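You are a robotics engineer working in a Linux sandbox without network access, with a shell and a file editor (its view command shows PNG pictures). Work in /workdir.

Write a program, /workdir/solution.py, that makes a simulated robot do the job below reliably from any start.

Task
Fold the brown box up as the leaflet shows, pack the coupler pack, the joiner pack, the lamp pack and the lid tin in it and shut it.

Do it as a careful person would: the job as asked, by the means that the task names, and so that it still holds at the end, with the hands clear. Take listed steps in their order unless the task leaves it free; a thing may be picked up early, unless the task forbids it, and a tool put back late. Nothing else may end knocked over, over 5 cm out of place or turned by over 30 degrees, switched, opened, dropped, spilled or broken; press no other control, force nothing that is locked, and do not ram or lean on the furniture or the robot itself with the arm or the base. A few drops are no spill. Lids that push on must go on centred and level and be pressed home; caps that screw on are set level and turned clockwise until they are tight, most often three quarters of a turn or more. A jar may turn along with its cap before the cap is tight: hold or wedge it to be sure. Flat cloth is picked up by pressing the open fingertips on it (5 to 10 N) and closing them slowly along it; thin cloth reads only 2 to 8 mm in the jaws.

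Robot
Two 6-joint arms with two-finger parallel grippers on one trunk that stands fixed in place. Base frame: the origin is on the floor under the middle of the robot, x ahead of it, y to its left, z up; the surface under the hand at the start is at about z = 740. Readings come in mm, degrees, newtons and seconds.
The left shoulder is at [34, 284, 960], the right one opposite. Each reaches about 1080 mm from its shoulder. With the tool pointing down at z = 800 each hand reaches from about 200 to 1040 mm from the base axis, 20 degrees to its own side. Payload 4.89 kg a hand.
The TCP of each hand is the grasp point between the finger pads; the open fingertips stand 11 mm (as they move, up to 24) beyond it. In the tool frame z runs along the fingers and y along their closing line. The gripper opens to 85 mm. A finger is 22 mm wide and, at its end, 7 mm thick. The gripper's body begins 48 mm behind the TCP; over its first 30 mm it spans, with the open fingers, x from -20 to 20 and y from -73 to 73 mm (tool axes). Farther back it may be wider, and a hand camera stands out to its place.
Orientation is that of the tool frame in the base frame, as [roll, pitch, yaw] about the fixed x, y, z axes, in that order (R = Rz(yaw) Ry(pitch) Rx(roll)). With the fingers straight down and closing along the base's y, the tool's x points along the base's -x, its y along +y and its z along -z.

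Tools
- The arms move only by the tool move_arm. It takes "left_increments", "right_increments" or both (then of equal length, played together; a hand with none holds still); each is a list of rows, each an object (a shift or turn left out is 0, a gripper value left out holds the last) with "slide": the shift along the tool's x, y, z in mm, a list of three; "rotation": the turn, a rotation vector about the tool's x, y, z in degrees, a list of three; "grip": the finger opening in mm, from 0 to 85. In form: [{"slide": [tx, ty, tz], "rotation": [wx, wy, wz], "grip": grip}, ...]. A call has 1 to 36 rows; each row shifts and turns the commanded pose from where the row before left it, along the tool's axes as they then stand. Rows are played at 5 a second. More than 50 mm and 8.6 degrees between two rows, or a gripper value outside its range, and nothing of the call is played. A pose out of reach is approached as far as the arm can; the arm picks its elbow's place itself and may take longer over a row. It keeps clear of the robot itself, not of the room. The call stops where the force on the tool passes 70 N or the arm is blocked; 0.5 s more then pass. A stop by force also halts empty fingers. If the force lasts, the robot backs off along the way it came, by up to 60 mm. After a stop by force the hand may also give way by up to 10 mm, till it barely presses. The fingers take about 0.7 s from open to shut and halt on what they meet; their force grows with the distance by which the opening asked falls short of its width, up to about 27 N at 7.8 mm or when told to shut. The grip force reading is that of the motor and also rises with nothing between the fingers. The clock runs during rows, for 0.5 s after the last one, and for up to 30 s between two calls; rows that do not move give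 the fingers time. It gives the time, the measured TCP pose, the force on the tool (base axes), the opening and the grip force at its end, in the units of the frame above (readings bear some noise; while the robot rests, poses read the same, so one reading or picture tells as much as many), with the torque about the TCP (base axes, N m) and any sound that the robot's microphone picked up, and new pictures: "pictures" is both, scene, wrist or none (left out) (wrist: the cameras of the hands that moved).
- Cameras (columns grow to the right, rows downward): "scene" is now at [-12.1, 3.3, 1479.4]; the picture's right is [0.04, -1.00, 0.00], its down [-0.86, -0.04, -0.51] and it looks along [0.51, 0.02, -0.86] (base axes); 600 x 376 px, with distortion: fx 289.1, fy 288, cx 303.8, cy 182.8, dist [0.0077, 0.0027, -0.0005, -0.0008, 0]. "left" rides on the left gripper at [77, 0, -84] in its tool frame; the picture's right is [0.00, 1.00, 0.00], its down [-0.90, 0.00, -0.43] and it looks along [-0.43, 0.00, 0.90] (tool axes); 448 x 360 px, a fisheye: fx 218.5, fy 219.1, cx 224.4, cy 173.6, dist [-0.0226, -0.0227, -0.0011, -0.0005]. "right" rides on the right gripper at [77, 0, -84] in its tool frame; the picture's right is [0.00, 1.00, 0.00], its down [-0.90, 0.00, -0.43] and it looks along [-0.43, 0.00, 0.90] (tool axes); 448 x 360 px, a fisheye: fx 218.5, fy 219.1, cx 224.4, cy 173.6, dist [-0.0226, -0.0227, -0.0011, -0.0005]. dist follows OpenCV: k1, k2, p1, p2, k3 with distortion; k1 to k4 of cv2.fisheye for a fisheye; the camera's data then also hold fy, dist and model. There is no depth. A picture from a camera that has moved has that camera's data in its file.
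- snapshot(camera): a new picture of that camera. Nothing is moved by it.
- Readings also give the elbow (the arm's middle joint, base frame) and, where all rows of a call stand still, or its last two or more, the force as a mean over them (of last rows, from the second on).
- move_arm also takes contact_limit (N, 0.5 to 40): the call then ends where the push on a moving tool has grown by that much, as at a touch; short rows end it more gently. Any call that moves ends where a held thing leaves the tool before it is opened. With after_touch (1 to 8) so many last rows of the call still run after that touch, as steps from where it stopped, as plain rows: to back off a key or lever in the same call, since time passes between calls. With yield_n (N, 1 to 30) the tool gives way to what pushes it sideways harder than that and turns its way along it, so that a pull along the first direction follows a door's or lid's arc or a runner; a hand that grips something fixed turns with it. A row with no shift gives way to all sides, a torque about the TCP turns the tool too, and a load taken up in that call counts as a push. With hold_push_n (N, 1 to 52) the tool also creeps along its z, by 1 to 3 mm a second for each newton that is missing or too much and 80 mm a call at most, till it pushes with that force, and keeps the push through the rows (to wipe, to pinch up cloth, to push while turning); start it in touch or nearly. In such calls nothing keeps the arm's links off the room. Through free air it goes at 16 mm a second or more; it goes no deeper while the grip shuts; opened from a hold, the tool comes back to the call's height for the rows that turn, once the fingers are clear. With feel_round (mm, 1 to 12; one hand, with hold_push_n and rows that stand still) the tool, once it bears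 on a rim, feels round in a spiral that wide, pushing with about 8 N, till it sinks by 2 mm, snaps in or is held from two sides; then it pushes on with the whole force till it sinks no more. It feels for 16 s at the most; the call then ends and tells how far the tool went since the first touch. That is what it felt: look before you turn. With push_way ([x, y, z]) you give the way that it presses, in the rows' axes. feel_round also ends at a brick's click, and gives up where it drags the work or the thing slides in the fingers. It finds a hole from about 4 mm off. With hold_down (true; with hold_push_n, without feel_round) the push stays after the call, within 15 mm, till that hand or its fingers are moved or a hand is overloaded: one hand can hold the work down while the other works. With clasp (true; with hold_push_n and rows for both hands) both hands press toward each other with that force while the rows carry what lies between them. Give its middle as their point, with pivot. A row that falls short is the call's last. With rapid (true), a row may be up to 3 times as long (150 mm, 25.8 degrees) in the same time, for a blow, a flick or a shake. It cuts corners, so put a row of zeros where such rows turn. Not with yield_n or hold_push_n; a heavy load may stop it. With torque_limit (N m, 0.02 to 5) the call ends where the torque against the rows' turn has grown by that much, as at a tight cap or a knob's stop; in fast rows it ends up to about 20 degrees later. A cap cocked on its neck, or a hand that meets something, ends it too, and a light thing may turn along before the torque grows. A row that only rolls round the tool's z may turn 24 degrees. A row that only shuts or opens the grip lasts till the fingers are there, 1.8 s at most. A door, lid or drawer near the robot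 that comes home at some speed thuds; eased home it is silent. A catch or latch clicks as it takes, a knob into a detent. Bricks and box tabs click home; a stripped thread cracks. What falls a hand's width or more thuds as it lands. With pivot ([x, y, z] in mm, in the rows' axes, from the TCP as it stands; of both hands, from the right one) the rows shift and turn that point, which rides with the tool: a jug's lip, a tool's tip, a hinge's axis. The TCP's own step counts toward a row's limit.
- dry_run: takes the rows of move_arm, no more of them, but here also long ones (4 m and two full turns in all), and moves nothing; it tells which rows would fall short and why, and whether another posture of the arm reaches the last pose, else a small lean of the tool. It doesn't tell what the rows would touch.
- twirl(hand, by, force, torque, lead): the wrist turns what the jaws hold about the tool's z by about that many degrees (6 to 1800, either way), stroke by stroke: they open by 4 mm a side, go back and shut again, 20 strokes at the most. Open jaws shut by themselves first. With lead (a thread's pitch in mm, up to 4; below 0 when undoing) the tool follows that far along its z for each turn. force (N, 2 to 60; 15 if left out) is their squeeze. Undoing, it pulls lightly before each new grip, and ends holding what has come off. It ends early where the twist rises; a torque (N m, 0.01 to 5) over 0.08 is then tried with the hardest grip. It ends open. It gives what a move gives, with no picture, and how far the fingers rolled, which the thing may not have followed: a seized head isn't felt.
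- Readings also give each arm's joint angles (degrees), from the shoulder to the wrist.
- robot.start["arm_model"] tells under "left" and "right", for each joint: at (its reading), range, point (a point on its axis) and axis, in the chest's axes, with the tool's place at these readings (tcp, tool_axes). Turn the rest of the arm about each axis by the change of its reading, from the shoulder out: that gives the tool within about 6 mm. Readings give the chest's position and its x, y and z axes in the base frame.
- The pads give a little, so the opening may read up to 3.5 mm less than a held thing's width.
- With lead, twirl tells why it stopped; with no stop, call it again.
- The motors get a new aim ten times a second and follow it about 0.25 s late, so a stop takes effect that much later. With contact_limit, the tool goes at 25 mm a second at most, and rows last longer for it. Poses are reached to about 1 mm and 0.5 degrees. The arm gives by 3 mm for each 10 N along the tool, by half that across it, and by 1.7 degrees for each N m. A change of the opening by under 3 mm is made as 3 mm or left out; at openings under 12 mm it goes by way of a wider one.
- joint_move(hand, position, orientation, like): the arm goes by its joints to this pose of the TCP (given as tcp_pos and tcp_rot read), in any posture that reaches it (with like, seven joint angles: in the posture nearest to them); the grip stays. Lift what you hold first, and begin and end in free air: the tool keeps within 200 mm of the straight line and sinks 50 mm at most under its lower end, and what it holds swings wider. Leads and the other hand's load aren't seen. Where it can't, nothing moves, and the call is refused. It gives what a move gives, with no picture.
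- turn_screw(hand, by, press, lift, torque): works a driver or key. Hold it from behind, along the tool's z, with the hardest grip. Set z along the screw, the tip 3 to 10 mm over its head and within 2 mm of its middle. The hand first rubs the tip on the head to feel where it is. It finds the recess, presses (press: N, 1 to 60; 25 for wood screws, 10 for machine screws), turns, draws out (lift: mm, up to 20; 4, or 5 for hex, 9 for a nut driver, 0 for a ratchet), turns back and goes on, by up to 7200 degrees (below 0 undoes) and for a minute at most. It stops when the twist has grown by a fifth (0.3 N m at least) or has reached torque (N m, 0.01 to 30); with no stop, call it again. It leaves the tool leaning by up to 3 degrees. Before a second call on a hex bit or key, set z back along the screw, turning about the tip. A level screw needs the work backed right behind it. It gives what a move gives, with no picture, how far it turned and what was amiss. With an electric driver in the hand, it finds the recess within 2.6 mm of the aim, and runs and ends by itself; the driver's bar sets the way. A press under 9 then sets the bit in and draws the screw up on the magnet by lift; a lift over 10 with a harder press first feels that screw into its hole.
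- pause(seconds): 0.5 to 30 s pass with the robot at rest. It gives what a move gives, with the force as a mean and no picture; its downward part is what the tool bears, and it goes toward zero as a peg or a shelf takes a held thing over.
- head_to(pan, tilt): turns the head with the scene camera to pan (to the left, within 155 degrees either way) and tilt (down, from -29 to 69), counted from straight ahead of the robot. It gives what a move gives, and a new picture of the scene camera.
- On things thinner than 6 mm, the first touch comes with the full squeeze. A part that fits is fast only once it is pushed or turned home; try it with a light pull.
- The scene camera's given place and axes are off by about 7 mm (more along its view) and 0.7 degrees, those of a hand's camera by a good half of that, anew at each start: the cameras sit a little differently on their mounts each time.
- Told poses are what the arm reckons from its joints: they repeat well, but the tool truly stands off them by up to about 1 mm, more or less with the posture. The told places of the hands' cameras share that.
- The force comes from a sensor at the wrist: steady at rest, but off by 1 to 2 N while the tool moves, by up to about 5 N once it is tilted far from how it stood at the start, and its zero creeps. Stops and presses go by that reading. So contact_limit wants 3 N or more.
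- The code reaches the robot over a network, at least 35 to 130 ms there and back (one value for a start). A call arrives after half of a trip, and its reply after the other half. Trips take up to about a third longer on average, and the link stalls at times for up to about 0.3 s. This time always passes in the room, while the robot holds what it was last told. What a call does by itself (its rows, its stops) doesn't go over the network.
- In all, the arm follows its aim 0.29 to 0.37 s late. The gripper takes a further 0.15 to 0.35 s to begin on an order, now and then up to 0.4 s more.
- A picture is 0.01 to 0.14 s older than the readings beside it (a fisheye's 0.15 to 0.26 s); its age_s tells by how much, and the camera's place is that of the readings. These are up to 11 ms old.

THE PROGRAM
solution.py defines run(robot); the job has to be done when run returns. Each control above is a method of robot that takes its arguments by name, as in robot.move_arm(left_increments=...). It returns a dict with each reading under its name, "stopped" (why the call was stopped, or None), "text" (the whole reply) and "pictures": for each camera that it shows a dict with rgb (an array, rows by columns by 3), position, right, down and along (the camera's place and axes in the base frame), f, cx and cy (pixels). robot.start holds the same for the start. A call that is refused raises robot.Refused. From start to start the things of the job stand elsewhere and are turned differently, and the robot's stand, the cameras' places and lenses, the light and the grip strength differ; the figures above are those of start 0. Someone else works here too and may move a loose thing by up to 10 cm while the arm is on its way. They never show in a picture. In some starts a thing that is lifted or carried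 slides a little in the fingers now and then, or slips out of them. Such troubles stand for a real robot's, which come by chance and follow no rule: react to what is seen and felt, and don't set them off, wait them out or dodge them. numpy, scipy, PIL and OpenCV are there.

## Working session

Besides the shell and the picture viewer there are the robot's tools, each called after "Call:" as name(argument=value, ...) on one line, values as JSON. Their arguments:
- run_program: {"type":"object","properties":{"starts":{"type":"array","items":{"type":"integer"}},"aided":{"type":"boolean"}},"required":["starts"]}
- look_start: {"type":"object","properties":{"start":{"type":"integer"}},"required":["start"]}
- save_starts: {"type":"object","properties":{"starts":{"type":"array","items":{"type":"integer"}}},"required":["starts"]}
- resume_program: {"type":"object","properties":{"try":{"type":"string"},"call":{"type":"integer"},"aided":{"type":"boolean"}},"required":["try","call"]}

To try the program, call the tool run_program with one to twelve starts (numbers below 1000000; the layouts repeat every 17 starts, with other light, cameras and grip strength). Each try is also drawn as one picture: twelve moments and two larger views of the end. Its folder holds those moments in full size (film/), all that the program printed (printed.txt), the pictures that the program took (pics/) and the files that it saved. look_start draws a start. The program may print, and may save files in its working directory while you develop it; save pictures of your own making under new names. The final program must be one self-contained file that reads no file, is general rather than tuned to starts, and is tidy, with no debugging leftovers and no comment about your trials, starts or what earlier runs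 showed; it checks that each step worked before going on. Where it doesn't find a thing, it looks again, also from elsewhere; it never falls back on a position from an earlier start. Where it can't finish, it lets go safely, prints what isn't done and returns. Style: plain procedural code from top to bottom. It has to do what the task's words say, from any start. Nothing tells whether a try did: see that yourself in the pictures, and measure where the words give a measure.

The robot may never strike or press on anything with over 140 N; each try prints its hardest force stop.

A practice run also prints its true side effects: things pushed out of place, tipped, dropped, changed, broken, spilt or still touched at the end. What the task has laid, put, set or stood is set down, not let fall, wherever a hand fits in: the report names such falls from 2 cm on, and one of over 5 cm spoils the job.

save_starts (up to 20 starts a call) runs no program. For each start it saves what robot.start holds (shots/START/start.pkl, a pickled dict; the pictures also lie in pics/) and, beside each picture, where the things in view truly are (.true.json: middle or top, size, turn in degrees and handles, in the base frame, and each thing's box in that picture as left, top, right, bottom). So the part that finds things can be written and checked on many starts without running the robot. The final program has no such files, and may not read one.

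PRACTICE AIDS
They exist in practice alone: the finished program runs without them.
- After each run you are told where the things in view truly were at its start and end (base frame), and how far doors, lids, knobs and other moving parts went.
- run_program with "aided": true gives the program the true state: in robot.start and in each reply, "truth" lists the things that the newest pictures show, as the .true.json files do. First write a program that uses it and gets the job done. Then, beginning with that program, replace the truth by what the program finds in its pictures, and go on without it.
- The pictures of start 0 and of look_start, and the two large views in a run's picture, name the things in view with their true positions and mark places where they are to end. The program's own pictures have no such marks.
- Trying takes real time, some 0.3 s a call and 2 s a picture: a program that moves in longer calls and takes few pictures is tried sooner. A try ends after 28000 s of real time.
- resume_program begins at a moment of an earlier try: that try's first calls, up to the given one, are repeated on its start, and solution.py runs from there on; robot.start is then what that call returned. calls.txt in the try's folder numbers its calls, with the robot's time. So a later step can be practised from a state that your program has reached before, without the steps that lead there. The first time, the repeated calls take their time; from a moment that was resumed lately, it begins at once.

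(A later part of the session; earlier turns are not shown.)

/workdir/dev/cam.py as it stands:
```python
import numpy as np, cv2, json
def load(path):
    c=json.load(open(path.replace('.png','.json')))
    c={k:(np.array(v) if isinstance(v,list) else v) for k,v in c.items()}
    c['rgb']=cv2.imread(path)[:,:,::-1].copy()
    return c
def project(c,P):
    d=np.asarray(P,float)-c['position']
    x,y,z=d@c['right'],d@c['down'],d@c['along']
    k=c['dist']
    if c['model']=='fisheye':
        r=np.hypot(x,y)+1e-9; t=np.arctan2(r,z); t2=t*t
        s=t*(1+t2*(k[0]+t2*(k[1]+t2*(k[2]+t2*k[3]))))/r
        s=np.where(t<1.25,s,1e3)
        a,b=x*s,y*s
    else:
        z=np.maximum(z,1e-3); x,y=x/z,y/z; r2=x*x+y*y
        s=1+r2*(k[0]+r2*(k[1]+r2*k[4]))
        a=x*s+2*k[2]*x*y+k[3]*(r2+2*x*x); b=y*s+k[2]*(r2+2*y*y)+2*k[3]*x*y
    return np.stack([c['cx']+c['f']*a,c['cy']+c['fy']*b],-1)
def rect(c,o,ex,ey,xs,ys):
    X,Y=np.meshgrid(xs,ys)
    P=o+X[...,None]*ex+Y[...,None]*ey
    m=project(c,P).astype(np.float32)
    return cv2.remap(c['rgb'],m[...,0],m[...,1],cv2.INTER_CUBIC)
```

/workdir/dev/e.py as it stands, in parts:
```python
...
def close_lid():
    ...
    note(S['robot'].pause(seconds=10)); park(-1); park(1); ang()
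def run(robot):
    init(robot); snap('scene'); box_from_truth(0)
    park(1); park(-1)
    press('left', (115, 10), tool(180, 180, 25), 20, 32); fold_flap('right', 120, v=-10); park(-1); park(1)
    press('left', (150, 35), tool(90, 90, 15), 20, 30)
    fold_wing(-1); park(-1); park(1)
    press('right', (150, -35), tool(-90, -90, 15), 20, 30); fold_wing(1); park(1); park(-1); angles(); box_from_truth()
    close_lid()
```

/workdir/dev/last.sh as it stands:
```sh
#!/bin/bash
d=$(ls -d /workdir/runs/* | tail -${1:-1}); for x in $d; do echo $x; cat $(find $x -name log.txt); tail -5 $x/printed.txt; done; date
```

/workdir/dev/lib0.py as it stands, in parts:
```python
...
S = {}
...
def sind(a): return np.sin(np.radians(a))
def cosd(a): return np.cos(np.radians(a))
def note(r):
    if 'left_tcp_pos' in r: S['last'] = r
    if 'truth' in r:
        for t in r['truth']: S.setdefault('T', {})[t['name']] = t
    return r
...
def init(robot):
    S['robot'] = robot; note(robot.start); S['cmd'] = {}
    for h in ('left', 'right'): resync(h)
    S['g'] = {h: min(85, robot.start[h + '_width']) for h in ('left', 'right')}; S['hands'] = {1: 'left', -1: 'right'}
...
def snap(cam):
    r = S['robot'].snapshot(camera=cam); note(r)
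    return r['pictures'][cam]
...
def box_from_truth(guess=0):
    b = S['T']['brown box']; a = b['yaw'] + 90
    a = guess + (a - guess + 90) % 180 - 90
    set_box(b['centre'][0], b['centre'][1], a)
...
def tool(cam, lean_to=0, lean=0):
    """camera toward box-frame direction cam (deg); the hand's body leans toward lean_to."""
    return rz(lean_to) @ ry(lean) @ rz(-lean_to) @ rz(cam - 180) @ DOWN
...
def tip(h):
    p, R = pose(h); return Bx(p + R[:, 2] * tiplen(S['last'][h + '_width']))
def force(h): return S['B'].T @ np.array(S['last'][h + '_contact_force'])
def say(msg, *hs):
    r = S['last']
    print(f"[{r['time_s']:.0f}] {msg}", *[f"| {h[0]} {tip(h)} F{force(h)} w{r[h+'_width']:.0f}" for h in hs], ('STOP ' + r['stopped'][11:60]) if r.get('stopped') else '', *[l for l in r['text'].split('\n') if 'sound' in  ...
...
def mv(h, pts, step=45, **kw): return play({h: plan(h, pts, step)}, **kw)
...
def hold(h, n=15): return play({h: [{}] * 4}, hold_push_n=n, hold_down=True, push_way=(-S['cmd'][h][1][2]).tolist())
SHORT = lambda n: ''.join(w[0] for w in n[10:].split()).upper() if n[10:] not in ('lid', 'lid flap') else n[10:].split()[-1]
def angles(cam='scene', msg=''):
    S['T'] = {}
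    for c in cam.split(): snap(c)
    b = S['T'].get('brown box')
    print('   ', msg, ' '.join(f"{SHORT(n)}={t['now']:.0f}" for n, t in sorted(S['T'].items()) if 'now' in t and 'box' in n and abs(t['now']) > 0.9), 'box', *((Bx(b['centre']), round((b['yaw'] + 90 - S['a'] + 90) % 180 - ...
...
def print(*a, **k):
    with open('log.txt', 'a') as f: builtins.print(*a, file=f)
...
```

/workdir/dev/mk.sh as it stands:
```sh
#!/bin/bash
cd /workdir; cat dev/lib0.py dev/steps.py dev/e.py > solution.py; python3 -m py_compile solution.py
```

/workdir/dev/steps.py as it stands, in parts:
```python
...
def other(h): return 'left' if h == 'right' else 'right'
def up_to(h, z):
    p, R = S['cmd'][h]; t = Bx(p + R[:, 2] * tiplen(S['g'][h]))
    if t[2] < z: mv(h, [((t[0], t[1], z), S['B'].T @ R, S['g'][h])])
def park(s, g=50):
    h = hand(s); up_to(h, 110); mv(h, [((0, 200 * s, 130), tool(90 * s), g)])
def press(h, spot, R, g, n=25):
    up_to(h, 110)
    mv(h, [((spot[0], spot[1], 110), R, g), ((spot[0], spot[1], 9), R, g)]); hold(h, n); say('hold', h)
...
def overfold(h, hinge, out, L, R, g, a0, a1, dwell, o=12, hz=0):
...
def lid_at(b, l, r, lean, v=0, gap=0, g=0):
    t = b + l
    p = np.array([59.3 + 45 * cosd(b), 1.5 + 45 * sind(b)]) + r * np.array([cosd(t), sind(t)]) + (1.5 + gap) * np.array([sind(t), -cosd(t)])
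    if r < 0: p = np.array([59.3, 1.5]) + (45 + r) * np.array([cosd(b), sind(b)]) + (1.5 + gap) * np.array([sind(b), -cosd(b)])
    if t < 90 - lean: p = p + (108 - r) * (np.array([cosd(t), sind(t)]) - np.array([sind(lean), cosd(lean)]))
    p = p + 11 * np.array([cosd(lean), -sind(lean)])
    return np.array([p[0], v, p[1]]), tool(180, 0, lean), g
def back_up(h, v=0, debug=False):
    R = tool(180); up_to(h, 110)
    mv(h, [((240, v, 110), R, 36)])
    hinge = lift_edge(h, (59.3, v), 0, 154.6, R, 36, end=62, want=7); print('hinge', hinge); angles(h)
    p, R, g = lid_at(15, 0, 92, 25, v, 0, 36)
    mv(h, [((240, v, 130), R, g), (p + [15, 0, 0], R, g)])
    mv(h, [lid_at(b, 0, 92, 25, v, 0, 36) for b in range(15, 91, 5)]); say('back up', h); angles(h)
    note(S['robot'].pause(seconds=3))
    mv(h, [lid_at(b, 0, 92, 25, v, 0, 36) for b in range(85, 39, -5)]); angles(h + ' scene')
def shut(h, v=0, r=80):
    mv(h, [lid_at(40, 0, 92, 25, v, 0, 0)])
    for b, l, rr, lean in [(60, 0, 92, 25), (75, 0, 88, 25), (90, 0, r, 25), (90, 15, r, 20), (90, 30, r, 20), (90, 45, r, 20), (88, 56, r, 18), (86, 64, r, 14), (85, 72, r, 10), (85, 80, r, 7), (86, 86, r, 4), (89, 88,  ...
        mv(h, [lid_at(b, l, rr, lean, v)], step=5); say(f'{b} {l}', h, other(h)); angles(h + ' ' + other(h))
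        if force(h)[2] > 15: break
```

```bash
cd /workdir; cat runs/039_start0/calls.txt | awk '$2>352 && $2<366' | tr '\n' ';'
python3 - <<'EOF'
s=open('dev/steps.py').read()
i=s.index('def back_up'); j=s.index('def shut')
s=s[:i]+'''def back_up(h, v=0, debug=False):
    R = tool(180, 0, 25); up_to(h, 110)
    mv(h, [((255, v, 110), R, 36), ((250, v, 12), R, 36), ((240, v, 7), R, 36)]); f0 = force(h)
    p = np.array([230., v, 7]); 
    for i in range(8):
        mv(h, [(p, R, 36)]); f = (force(h) - f0)[0]; say('catch', h)
        if f > 4.5: break
        p[0] -= 1.5
    L = 157
    mv(h, [(p + [-L * (1 - cosd(a)) - 9 * sind(a), 0, L * sind(a) - 9 * (1 - cosd(a))], R, 36) for a in np.linspace(0, 60, 11)[1:]]); say('lifted', h); angles(h + ' scene')
    t = tip(h)
    mv(h, [(t + [25, 0, 15], R, 36)])
    p, R, g = lid_at(15, 0, 92, 25, v, 0, 36)
    mv(h, [((250, v, 130), R, g), ((245, v, 80), R, g), (p + [25, 0, 0], R, g)]); angles(h + ' scene')
    mv(h, [lid_at(b, 0, 92, 25, v, 0, 36) for b in range(15, 91, 5)]); say('back up', h); angles(h)
    note(S['robot'].pause(seconds=3))
    mv(h, [lid_at(b, 0, 92, 25, v, 0, 36) for b in range(85, 39, -5)]); angles(h + ' scene')
'''+s[j:]
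open('dev/steps.py','w').write(s)
s=open('dev/e.py').read()
s=s[:s.index('def run')]+'''def run(robot):
    init(robot); snap('scene'); box_from_truth(0)
    close_lid()
'''
open('dev/e.py','w').write(s)
EOF
dev/mk.sh
```

```text
223 352.3 s move_arm;224 354.0 s move_arm;225 354.1 s snapshot;226 358.4 s move_arm;227 359.9 s move_arm;228 363.2 s move_arm;229 364.7 s move_arm;230 365.6 s move_arm;
```

Call:
resume_program(try="039_start0", call=224, aided=true)

```text
start 0: the program ran to its end; ended at 397 s after 39 calls; force stops 0; side effects: spares box roll is still touched; spares box lid is still touched; spares box flap is still touched; picture: runs/040_start0/film.png
truly, at the start (base frame, mm): brown box middle [433.0, -70.0, 741.0], turned -86.0 degrees; coupler pack middle [382.0, 185.0, 749.0], turned -80.0 degrees; brown box inside top [435.0, -70.0, 743.0], turned -86.0 degrees; joiner pack middle [504.0, 131.0, 749.0], turned 135.0 degrees; lamp pack middle [571.0, -254.0, 749.0], turned -46.0 degrees; lid tin middle [400.0, -284.0, 749.0], turned 128.0 degrees; folded red t-shirt middle [390.0, -487.0, 771.0], turned 1.0 degrees; brown box left back ear middle [506.0, 49.0, 741.0], turned to 0.0 degrees (shut 90.0, open 0.0); folded red t-shirt middle [397.0, -477.0, 750.0], turned -1.0 degrees; brown box left lid wing middle [587.0, 44.0, 741.0], turned to 0.0 degrees (shut 90.0, open 0.0); brown box left side middle [426.0, 44.0, 741.0], turned to 0.0 degrees (shut 90.0, open 0.0); brown box right back ear middle [522.0, -178.0, 741.0], turned to 0.0 degrees (shut 90.0, open 0.0); brown box right side middle [441.0, -184.0, 741.0], turned to 0.0 degrees (shut 90.0, open 0.0); brown box right lid wing middle [601.0, -162.0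, 741.0], turned to 0.0 degrees (shut 90.0, open 0.0); brown box left front ear middle [341.0, 38.0, 741.0], turned to -0.0 degrees (shut 90.0, open 0.0); brown box right front ear middle [357.0, -189.0, 741.0], turned to -0.0 degrees (shut 90.0, open 0.0)
truly, at the end (base frame, mm): brown box middle [433.0, -71.0, 741.0], turned -89.0 degrees; coupler pack middle [382.0, 185.0, 749.0], turned -80.0 degrees; joiner pack middle [504.0, 131.0, 749.0], turned 135.0 degrees; lamp pack middle [571.0, -254.0, 749.0], turned -46.0 degrees; lid tin middle [400.0, -284.0, 749.0], turned 128.0 degrees; brown box lid middle [454.0, -71.0, 816.0], turned to 64.1 degrees (shut 90.0, open 0.0); brown box wall top middle [377.0, -72.0, 787.0], turned to 78.5 degrees (shut 90.0, open 0.0); brown box lid flap middle [391.0, -72.0, 848.0], turned to 31.5 degrees (shut 90.0, open 0.0); brown box front wall middle [373.0, -72.0, 764.0], turned to 89.4 degrees (shut 90.0, open 0.0); brown box inner wall middle [380.0, -72.0, 766.0], turned to 100.4 degrees (shut 90.0, open 0.0); brown box right lid wing middle [444.0, -157.0, 804.0], turned to 93.6 degrees (shut 90.0, open 0.0); brown box left side middle [431.0, 21.0, 764.0], turned to 88.7 degrees (shut 90.0, open 0.0); brown box back wall middle [495.0, -70.0, 764.0], turned to 81.7 degrees (shut 90.0, open 0.0); brown box right back ear middle [490.0, -137.0, 764.0], turned to 89.8 degrees (shut 90.0, open 0.0); brown box right side middle [434.0, -163.0, 764.0], turned to 88.7 degrees (shut 90.0, open 0.0); box leaflet middle [837.0, -37.0, 873.0], turned -77.0 degrees
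truly, parts that move: brown box left back ear turns from 90 (shut) to 0 (open) degrees: 0 at the start, 0 to 91.4 on the way, 91.3 at the end; brown box left lid wing turns from 90 (shut) to 0 (open) degrees: 0 at the start, 0 to 165.1 on the way, 93.3 at the end; brown box left side turns from 90 (shut) to 0 (open) degrees: 0 at the start, 0 to 88.8 on the way, 88.7 at the end; brown box right back ear turns from 90 (shut) to 0 (open) degrees: 0 at the start, 0 to 90.1 on the way, 89.8 at the end; brown box right side turns from 90 (shut) to 0 (open) degrees: 0 at the start, 0 to 88.8 on the way, 88.7 at the end; brown box right lid wing turns from 90 (shut) to 0 (open) degrees: 0 at the start, 0 to 165.3 on the way, 93.6 at the end; brown box left front ear turns from 90 (shut) to 0 (open) degrees: -0 at the start, -0 to 90.8 on the way, 90.8 at the end; brown box right front ear turns from 90 (shut) to 0 (open) degrees: -0 at the start, -0 to 90.8 on the way, 90.8 at the end
```

```bash
cd /workdir; dev/last.sh | cut -c1-200
```

```text
/workdir/runs/040_start0
[360] corner | l [-59.6  40.4  47.6] F[-0.7  3.9 16.6] w0 
[365] catch | r [229.8 -25.2   5. ] F[1.8 0.8 2.6] w36 
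[366] catch | r [228.1 -25.1   4.9] F[2.1 0.5 3.1] w36 
[366] catch | r [227.4 -25.    5.1] F[4.3 0.6 2.7] w36 
[367] catch | r [226.7 -25.    5. ] F[4.9 0.5 2.5] w36 
[368] catch | r [225.3 -25.    5. ] F[5.7 0.4 2.1] w37 
[369] catch | r [224.1 -25.    5.6] F[6.8 0.1 2.9] w37 
[372] lifted | r [136.4 -24.4 136.7] F[1.7 1.3 0.9] w36 
     FW=91 IW=100 LBE=91 LFE=91 LLW=94 LS=89 lid=15 flap=80 RLW=95 WT=78 box [0. 0. 1.] 0.0 0
     FW=91 IW=100 LBE=91 LFE=91 LS=89 flap=67 RFE=91 RLW=95 WT=78 box [0. 0. 1.] 0.0 0
[379] back up | r [ 70.9 -25.3 133.4] F[ 1.5  0.8 -0.3] w36 
     FW=91 IW=100 LBE=91 LFE=91 LLW=94 LS=89 lid=12 flap=67 RLW=95 WT=78 box [0. 0. 2.] -1.0 0
     FW=91 IW=100 LFE=91 LLW=94 LS=89 lid=3 flap=67 RFE=91 RLW=95 WT=78 box [0. 0. 1.] -1.0 0
[392] 90 38 | r [ 19.2 -25.4 110.9] F[2.7 0.6 0.4] w0 | l [-60.8  39.   47.6] F[-1.8  0.9 15.5] w0 
     BW=91 FW=91 IW=100 LFE=91 LLW=94 LS=89 lid=36 flap=67 RBE=90 RLW=95 WT=78 box [0. 0. 2.] 0.0 0
[393] 90 44 | r [ 12.4 -25.4 104.8] F[2.7 0.5 1.2] w0 | l [-60.6  38.9  47.6] F[-1.6  0.8 15.2] w0 
     BW=91 FW=91 IW=100 LLW=94 LS=89 lid=43 flap=67 RBE=90 RLW=95 WT=78 box [0. 0. 2.] 0.0 0
[394] 90 50 | r [  9.5 -25.4 101.8] F[ 9.6 -0.5  8.5] w0 | l [-61.3  38.7  47.6] F[-4.6  1.1 15. ] w0 
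     BW=91 FW=90 IW=100 LLW=94 LS=89 lid=46 flap=63 RBE=90 RLW=95 RS=89 WT=78 box [0. 0. 1.] 0.0 0
[395] 90 56 | r [  8.  -25.5  98.2] F[18.7 -1.  12.9] w0 | l [-64.2  38.9  47.1] F[-14.3   1.9  14.5] w0 
     BW=88 FW=89 IW=100 LLW=94 LS=89 lid=52 flap=52 RBE=90 RLW=95 RS=89 WT=78 box [0. 0. 1.] 0.0 0
[396] 90 64 | r [  3.6 -26.4  92.2] F[22.  -4.1 18.7] w0 | l [-67.2  39.7  46.7] F[-23.1   5.2  13.3] w0 
     BW=82 FW=89 IW=100 LLW=93 LS=89 lid=64 flap=32 RBE=90 RLW=94 RS=89 WT=78 box [-2.1 -1.9  1. ] -2.0 0
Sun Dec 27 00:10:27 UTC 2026
```

```bash
cd /workdir; cat > dev/e0.py <<'EOF'
def ang():
    S['T'] = {}
    for c in ('left', 'right'): snap(c)
    print('    ', ' '.join(f"{SHORT(n)}={t['now']:.1f}" for n, t in sorted(S['T'].items()) if 'now' in t and SHORT(n) in ('BW', 'lid', 'flap')), S['T'].get('brown box lid', {}).get('centre'))
def close_lid():
    R = tool(180, 180, 0)
    mv('left', [((-60, 40, 110), R, 0), ((-60, 40, 53), R, 0)]); hold('left', 15); say('corner', 'left')
    back_up('right', -25, True); box_from_truth()
    h = 'right'; v = -25; r = 88
    mv(h, [lid_at(b, l, rr, lean, v) for b, l, rr, lean in [(40, 0, 92, 25), (60, 0, 92, 25), (75, 0, 88, 25), (90, 0, r, 25), (90, 15, r, 20), (90, 30, r, 20), (90, 44, r, 20)]], step=10)
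    for b, l, rr, lean in [(90, 50, r, 20), (90, 53, r, 20), (90, 56, r, 18), (90, 60, r, 18), (90, 64, r, 14), (90, 70, r, 10), (90, 79, r, 10)]:
        mv(h, [lid_at(b, l, rr, lean, v)], step=5); say(f'{b} {l}', h, other(h)); ang()
        if force(h)[2] > 15: return
    mv('left', [((-66, 40, 54), R, 0), ((-90, 40, 60), R, 0)])
    mv(h, [lid_at(b, l, rr, lean, v) for b, l, rr, lean in [(90, 82, r, 7), (90, 86, r, 4), (90, 88, r, 0), (90, 90, r, 0)]], step=5); ang()
    t = tip(h); R = tool(180)
    for z in (44, 40, 36, 33):
        mv(h, [((t[0], t[1], z), R, 0)]); say(f'{z}', h); ang()
    note(S['robot'].pause(seconds=15))
    for z in (38, 42, 44, 47, 50, 55, 65, 90):
        mv(h, [((t[0], t[1], z), R, 0)]); say(f'{z}', h); ang()
    note(S['robot'].pause(seconds=10)); ang()
def run(robot):
    init(robot); snap('scene'); box_from_truth(0)
    press('left', (115, 10), tool(180, 180, 25), 20, 32)
    up_to('right', 110); mv('right', [((265, -10, 110), tool(180), 36)])
    overfold('right', (212.4, -10), 0, 36.2, tool(180), 36, 60, OVER, 10, o=9); ang()
    park(-1); park(1); box_from_truth()
    close_lid()
EOF
(echo OVER=142; cat dev/e0.py) > dev/e.py; dev/mk.sh
```

```text
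(no output)
```

Call:
resume_program(try="039_start0", call=224, aided=true)

```text
start 0: the program ran to its end; ended at 478 s after 102 calls; force stops 0; side effects: none; picture: runs/041_start0/film.png
truly, at the start (base frame, mm): brown box middle [433.0, -70.0, 741.0], turned -86.0 degrees; coupler pack middle [382.0, 185.0, 749.0], turned -80.0 degrees; brown box inside top [435.0, -70.0, 743.0], turned -86.0 degrees; joiner pack middle [504.0, 131.0, 749.0], turned 135.0 degrees; lamp pack middle [571.0, -254.0, 749.0], turned -46.0 degrees; lid tin middle [400.0, -284.0, 749.0], turned 128.0 degrees; folded red t-shirt middle [390.0, -487.0, 771.0], turned 1.0 degrees; brown box left back ear middle [506.0, 49.0, 741.0], turned to 0.0 degrees (shut 90.0, open 0.0); folded red t-shirt middle [397.0, -477.0, 750.0], turned -1.0 degrees; brown box left lid wing middle [587.0, 44.0, 741.0], turned to 0.0 degrees (shut 90.0, open 0.0); brown box left side middle [426.0, 44.0, 741.0], turned to 0.0 degrees (shut 90.0, open 0.0); brown box right back ear middle [522.0, -178.0, 741.0], turned to 0.0 degrees (shut 90.0, open 0.0); brown box right side middle [441.0, -184.0, 741.0], turned to 0.0 degrees (shut 90.0, open 0.0); brown box right lid wing middle [601.0, -162.0, 741.0], turned to 0.0 degrees (shut 90.0, open 0.0); brown box left front ear middle [341.0, 38.0, 741.0], turned to -0.0 degrees (shut 90.0, open 0.0); brown box right front ear middle [357.0, -189.0, 741.0], turned to -0.0 degrees (shut 90.0, open 0.0)
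truly, at the end (base frame, mm): brown box middle [435.0, -69.0, 742.0], turned -86.0 degrees; coupler pack middle [382.0, 185.0, 749.0], turned -80.0 degrees; brown box inside top [436.0, -69.0, 743.0], turned -86.0 degrees; joiner pack middle [504.0, 131.0, 749.0], turned 135.0 degrees; lamp pack middle [571.0, -254.0, 749.0], turned -46.0 degrees; lid tin middle [400.0, -284.0, 749.0], turned 128.0 degrees; brown box wall top middle [379.0, -73.0, 787.0], turned to 78.5 degrees (shut 90.0, open 0.0); brown box front wall middle [375.0, -73.0, 764.0], turned to 89.5 degrees (shut 90.0, open 0.0); brown box inner wall middle [383.0, -73.0, 766.0], turned to 100.4 degrees (shut 90.0, open 0.0); brown box right side middle [441.0, -161.0, 764.0], turned to 88.7 degrees (shut 90.0, open 0.0); brown box left side middle [429.0, 22.0, 764.0], turned to 88.7 degrees (shut 90.0, open 0.0); brown box right back ear middle [497.0, -132.0, 765.0], turned to 84.7 degrees (shut 90.0, open 0.0); brown box left back ear middle [485.0, 0.0, 765.0], turned to 91.3 degrees (shut 90.0, open 0.0); brown box back wall middle [516.0, -64.0, 742.0], turned to -0.4 degrees (shut 90.0, open 0.0); brown box lid middle [593.0, -59.0, 742.0], turned to 0.3 degrees (shut 90.0, open 0.0); brown box lid flap middle [649.0, -56.0, 760.0], turned to 82.8 degrees (shut 90.0, open 0.0)
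truly, parts that move: brown box left back ear turns from 90 (shut) to 0 (open) degrees: 0 at the start, 0 to 91.3 on the way, 91.3 at the end; brown box left lid wing turns from 90 (shut) to 0 (open) degrees: 0 at the start, 0 to 94.4 on the way, 94.3 at the end; brown box left side turns from 90 (shut) to 0 (open) degrees: 0 at the start, 0 to 88.7 on the way, 88.7 at the end; brown box right back ear turns from 90 (shut) to 0 (open) degrees: 0 at the start, 0 to 84.7 on the way, 84.7 at the end; brown box right side turns from 90 (shut) to 0 (open) degrees: 0 at the start, 0 to 88.7 on the way, 88.7 at the end; brown box right lid wing turns from 90 (shut) to 0 (open) degrees: 0 at the start, 0 to 94.6 on the way, 94.5 at the end; brown box left front ear turns from 90 (shut) to 0 (open) degrees: -0 at the start, -0 to 90.8 on the way, 90.8 at the end; brown box right front ear turns from 90 (shut) to 0 (open) degrees: -0 at the start, -0 to 90.8 on the way, 90.8 at the end
```

```bash
cd /workdir; (echo OVER=154; cat dev/e0.py) > dev/e.py; dev/mk.sh
```

```text
(no output)
```

Call:
resume_program(try="039_start0", call=224, aided=true)

```text
start 0: the program ran to its end; ended at 481 s after 103 calls; force stops 0; side effects: none; picture: runs/042_start0/film.png
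truly, at the start (base frame, mm): brown box middle [433.0, -70.0, 741.0], turned -86.0 degrees; coupler pack middle [382.0, 185.0, 749.0], turned -80.0 degrees; brown box inside top [435.0, -70.0, 743.0], turned -86.0 degrees; joiner pack middle [504.0, 131.0, 749.0], turned 135.0 degrees; lamp pack middle [571.0, -254.0, 749.0], turned -46.0 degrees; lid tin middle [400.0, -284.0, 749.0], turned 128.0 degrees; folded red t-shirt middle [390.0, -487.0, 771.0], turned 1.0 degrees; brown box left back ear middle [506.0, 49.0, 741.0], turned to 0.0 degrees (shut 90.0, open 0.0); folded red t-shirt middle [397.0, -477.0, 750.0], turned -1.0 degrees; brown box left lid wing middle [587.0, 44.0, 741.0], turned to 0.0 degrees (shut 90.0, open 0.0); brown box left side middle [426.0, 44.0, 741.0], turned to 0.0 degrees (shut 90.0, open 0.0); brown box right back ear middle [522.0, -178.0, 741.0], turned to 0.0 degrees (shut 90.0, open 0.0); brown box right side middle [441.0, -184.0, 741.0], turned to 0.0 degrees (shut 90.0, open 0.0); brown box right lid wing middle [601.0, -162.0, 741.0], turned to 0.0 degrees (shut 90.0, open 0.0); brown box left front ear middle [341.0, 38.0, 741.0], turned to -0.0 degrees (shut 90.0, open 0.0); brown box right front ear middle [357.0, -189.0, 741.0], turned to -0.0 degrees (shut 90.0, open 0.0)
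truly, at the end (base frame, mm): brown box middle [435.0, -70.0, 742.0], turned -87.0 degrees; coupler pack middle [382.0, 185.0, 749.0], turned -80.0 degrees; brown box inside top [436.0, -70.0, 743.0], turned -87.0 degrees; joiner pack middle [504.0, 131.0, 749.0], turned 135.0 degrees; lamp pack middle [571.0, -254.0, 749.0], turned -46.0 degrees; lid tin middle [400.0, -284.0, 749.0], turned 128.0 degrees; brown box wall top middle [379.0, -74.0, 787.0], turned to 78.4 degrees (shut 90.0, open 0.0); brown box front wall middle [375.0, -74.0, 764.0], turned to 89.5 degrees (shut 90.0, open 0.0); brown box inner wall middle [382.0, -73.0, 766.0], turned to 100.5 degrees (shut 90.0, open 0.0); brown box right side middle [440.0, -162.0, 764.0], turned to 88.6 degrees (shut 90.0, open 0.0); brown box left side middle [429.0, 22.0, 764.0], turned to 88.6 degrees (shut 90.0, open 0.0); brown box right back ear middle [497.0, -133.0, 765.0], turned to 84.7 degrees (shut 90.0, open 0.0); brown box left back ear middle [486.0, 0.0, 765.0], turned to 91.3 degrees (shut 90.0, open 0.0); brown box back wall middle [516.0, -65.0, 742.0], turned to -0.2 degrees (shut 90.0, open 0.0); brown box lid middle [593.0, -61.0, 742.0], turned to 0.1 degrees (shut 90.0, open 0.0); brown box lid flap middle [647.0, -57.0, 760.0], turned to 87.8 degrees (shut 90.0, open 0.0)
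truly, parts that move: brown box left back ear turns from 90 (shut) to 0 (open) degrees: 0 at the start, 0 to 91.3 on the way, 91.3 at the end; brown box left lid wing turns from 90 (shut) to 0 (open) degrees: 0 at the start, 0 to 94.4 on the way, 94.3 at the end; brown box left side turns from 90 (shut) to 0 (open) degrees: 0 at the start, 0 to 88.7 on the way, 88.6 at the end; brown box right back ear turns from 90 (shut) to 0 (open) degrees: 0 at the start, 0 to 84.7 on the way, 84.7 at the end; brown box right side turns from 90 (shut) to 0 (open) degrees: 0 at the start, 0 to 88.7 on the way, 88.6 at the end; brown box right lid wing turns from 90 (shut) to 0 (open) degrees: 0 at the start, 0 to 94.6 on the way, 94.5 at the end; brown box left front ear turns from 90 (shut) to 0 (open) degrees: -0 at the start, -0 to 90.7 on the way, 90.7 at the end; brown box right front ear turns from 90 (shut) to 0 (open) degrees: -0 at the start, -0 to 90.7 on the way, 90.7 at the end
```

```bash
cd /workdir; dev/last.sh 2 | grep -v 'catch\|FW=' | cut -c1-130 | sed -e ':a;N;$!ba;s/ *\n     / /g'
```

```text
/workdir/runs/041_start0
[361] hold | l [115.3  10.2   7. ] F[-0.5  2.7 29.9] w21 
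[368] overfolded | r [203.5 -10.8  20.8] F[ 3.3 -0.2  1.9] w37 BW=-0.2 lid=0.3 flap=82.8 [593.0, -59.0, 741.0]
[396] corner | l [-59.1  40.1  48.6] F[ 0.5  2.7 15.2] w0 
[410] lifted | r [133.2 -24.6 138.6] F[0.8 0.9 0.4] w36 
[417] back up | r [ 70.3 -25.1 133.6] F[0.7 1.1 0.3] w36 
[430] 90 50 | r [  3.7 -24.9 100.8] F[0.  0.4 0.7] w0 | l [-59.3  40.4  48.6] F[ 0.   0.6 15.1] w0 BW=-0.0 lid=0.4 [593.0, -60.0, 742.0]
[431] 90 53 | r [  0.4 -24.9  97. ] F[0.6 0.6 0.9] w0 | l [-59.3  40.4  48.6] F[ 0.4  0.6 15.1] w0 BW=-0.0 lid=0.4 [593.0, -60.0, 742.0]
[432] 90 56 | r [ -2.3 -25.4  93.8] F[0.2 0.8 0.4] w0 | l [-59.2  40.4  48.6] F[ 0.5  0.6 14.7] w0 BW=-0.0 lid=0.4 [593.0, -60.0, 742.0]
[433] 90 60 | r [ -6.  -25.5  87.9] F[0.3 0.7 0.3] w0 | l [-59.2  40.4  48.6] F[ 0.6  0.4 15. ] w0 BW=-0.0 lid=0.4 [593.0, -60.0, 742.0]
[434] 90 64 | r [ -7.7 -25.2  83.6] F[0.6 0.3 0.9] w0 | l [-59.2  40.4  48.6] F[ 0.3  0.6 15.2] w0 BW=-0.0 lid=0.4 [593.0, -60.0, 742.0]
[435] 90 70 | r [-10.2 -24.5  77.6] F[6.2 0.3 2.9] w0 | l [-60.   40.4  48.3] F[-4.3 -0.2 16. ] w0 BW=-0.1 lid=0.4 [593.0, -60.0, 742.0]
[437] 90 79 | r [-14.4 -24.4  63.8] F[5.  0.9 0.1] w0 | l [-60.1  40.5  48.4] F[-5.4  0.4 15.9] w0 BW=-0.3 lid=0.3 [593.0, -60.0, 742.0] BW=-0.4 lid=0.3 flap=82.8 [593.0, -59.0, 742.0]
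[441] 44 | r [-17.7 -24.7  44.3] F[-0.3  0.1  2. ] w0 BW=-0.4 lid=0.3 flap=82.8 [593.0, -59.0, 742.0]
[442] 40 | r [-17.2 -24.4  41.3] F[-1.6  0.   4.2] w0 BW=-0.4 lid=0.3 [593.0, -59.0, 742.0]
[443] 36 | r [-17.9 -23.9  38.9] F[-2.2 -0.8  7.9] w0 BW=-0.4 lid=0.3 [593.0, -59.0, 742.0]
[444] 33 | r [-17.8 -23.9  36.8] F[-4.7 -0.4 12.3] w0 BW=-0.4 lid=0.3 [593.0, -59.0, 742.0]
[460] 38 | r [-17.4 -24.4  40.2] F[-3.9  0.8  6.8] w0 BW=-0.4 lid=0.3 [593.0, -59.0, 742.0]
[461] 42 | r [-17.5 -24.   42.9] F[-3.1  0.2  3. ] w0 BW=-0.4 lid=0.3 [593.0, -59.0, 742.0]
[462] 44 | r [-17.6 -24.1  44. ] F[-0.8  0.3  0.3] w0 BW=-0.4 lid=0.3 [593.0, -59.0, 742.0]
[463] 47 | r [-17.1 -24.5  47.1] F[-0.5  0.9  0.1] w0 BW=-0.4 lid=0.3 [593.0, -59.0, 742.0]
[464] 50 | r [-17.2 -24.6  50. ] F[0.  0.5 0.2] w0 BW=-0.4 lid=0.3 flap=82.8 [593.0, -59.0, 742.0]
[465] 55 | r [-16.3 -24.5  55. ] F[-0.4  0.7 -0.1] w0 BW=-0.4 lid=0.3 flap=82.8 [593.0, -59.0, 742.0]
[466] 65 | r [-17.1 -25.   65. ] F[0.1 0.1 0.5] w0 BW=-0.4 lid=0.3 [593.0, -59.0, 742.0]
[467] 90 | r [-17.4 -25.3  89.3] F[-0.4  0.6  0.3] w0 BW=-0.4 lid=0.3 [593.0, -59.0, 742.0] BW=-0.4 lid=0.3 [593.0, -59.0, 742.0]
/workdir/runs/042_start0
[361] hold | l [114.6   9.9   6.6] F[-3.6  3.1 30. ] w21 
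[368] overfolded | r [200.4 -10.2  18.7] F[ 5.7 -0.4  6.6] w37 BW=-0.2 lid=0.3 flap=87.8 [593.0, -59.0, 741.0]
[396] corner | l [-59.2  40.2  48.7] F[ 0.7  2.2 15.1] w0 
[411] lifted | r [131.4 -25.  138.1] F[1.3 0.1 0.1] w36 
[419] back up | r [ 70.6 -24.9 134.1] F[0.7 0.5 0.3] w36 
[432] 90 50 | r [  3.2 -24.6 100.3] F[0.3 0.5 0.2] w0 | l [-59.9  39.5  48.6] F[ 0.8  0.8 14.3] w0 BW=-0.1 lid=0.0 [593.0, -61.0, 742.0]
[433] 90 53 | r [  0.  -25.2  96.5] F[0.7 0.5 0.4] w0 | l [-59.9  39.5  48.6] F[ 0.4  0.7 14.6] w0 BW=-0.1 lid=0.0 [593.0, -61.0, 742.0]
[434] 90 56 | r [ -1.8 -25.2  93.5] F[0.4 0.5 1. ] w0 | l [-59.9  39.5  48.6] F[ 0.6  0.6 14.9] w0 BW=-0.1 lid=0.0 [593.0, -61.0, 742.0]
[435] 90 60 | r [ -5.5 -25.1  88.7] F[0.8 0.2 0.3] w0 | l [-59.9  39.5  48.6] F[ 0.7  0.7 14.6] w0 BW=-0.1 lid=0.0 [593.0, -61.0, 742.0]
[437] 90 64 | r [ -8.1 -25.4  83.5] F[-0.1  0.2  0.9] w0 | l [-59.9  39.5  48.6] F[ 0.8  0.6 14.2] w0 BW=-0.1 lid=0.0 [593.0, -61.0, 742.0]
[438] 90 70 | r [-10.4 -24.6  77.1] F[4.9 0.2 2.4] w0 | l [-60.8  39.5  48.7] F[-3.1  1.6 15. ] w0 BW=-0.1 lid=0.0 [593.0, -61.0, 742.0]
[439] 90 79 | r [-16.2 -24.7  62.1] F[0.6 0.8 0.7] w0 | l [-60.2  39.5  48.6] F[ 0.5  1.4 15.4] w0 BW=-0.1 lid=0.1 [593.0, -61.0, 742.0] BW=-0.2 lid=0.1 flap=87.8 [593.0, -61.0, 742.0]
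[443] 44 | r [-17.6 -24.9  43.8] F[-0.6  0.3  0.9] w0 BW=-0.2 lid=0.1 flap=87.8 [593.0, -61.0, 742.0]
[444] 40 | r [-17.9 -24.4  41.3] F[-0.4  0.8  5.4] w0 BW=-0.2 lid=0.1 [593.0, -61.0, 742.0]
[445] 36 | r [-17.7 -24.1  39.1] F[-2.4  0.5  8.9] w0 BW=-0.2 lid=0.1 [593.0, -61.0, 742.0]
[446] 33 | r [-18.  -24.   37.1] F[-3.  -0.5 11.7] w0 BW=-0.2 lid=0.1 [593.0, -61.0, 742.0]
[463] 38 | r [-18.  -24.6  39.9] F[-2.2 -0.2  7.2] w0 BW=-0.2 lid=0.1 [593.0, -61.0, 742.0]
[464] 42 | r [-17.8 -24.6  42.6] F[-0.5  1.1  2.4] w0 BW=-0.2 lid=0.1 [593.0, -61.0, 742.0]
[465] 44 | r [-17.9 -24.8  43.9] F[-0.2  0.2  0.3] w0 BW=-0.2 lid=0.1 [593.0, -61.0, 742.0]
[466] 47 | r [-16.9 -24.6  46.7] F[0.  0.2 0.4] w0 BW=-0.2 lid=0.1 flap=87.8 [593.0, -61.0, 742.0]
[467] 50 | r [-17.1 -24.8  49.9] F[-0.3  0.   0.4] w0 BW=-0.2 lid=0.1 flap=87.8 [593.0, -61.0, 742.0]
[468] 55 | r [-17.3 -24.7  55. ] F[-0.5  0.2  0.3] w0 BW=-0.2 lid=0.1 flap=87.8 [593.0, -61.0, 742.0]
[469] 65 | r [-17.9 -24.7  64.7] F[-0.1  0.1  0.2] w0 BW=-0.2 lid=0.1 flap=87.8 [593.0, -61.0, 742.0]
[470] 90 | r [-18.2 -24.9  89.8] F[-0.4  0.5 -0.1] w0 BW=-0.2 lid=0.1 [593.0, -61.0, 742.0] BW=-0.2 lid=0.1 [593.0, -61.0, 742.0]
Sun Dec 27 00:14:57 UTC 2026
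```

```bash
cd /workdir; python3 - <<'EOF'
import sys; sys.path.insert(0,'dev')
from cam import *
ims=[]
for s in range(17):
    c=load(f'shots/{s}/pics/000_scene.png')
    im=rect(c,np.array([0,0,742.]),np.array([0,-1.,0]),np.array([-1.,0,0]),np.arange(-500,500,3.2),np.arange(-1000,-100,3.2))
    im=im.copy(); cv2.putText(im,str(s),(5,20),0,0.7,(255,255,0),2); ims.append(im)
ims.append(ims[0]*0)
M=np.vstack([np.hstack(ims[i:i+6]) for i in (0,6,12)])
cv2.imwrite('v/m.png',M[:,:,::-1]); print(M.shape)
EOF
```

```text
(846, 1878, 3)
```

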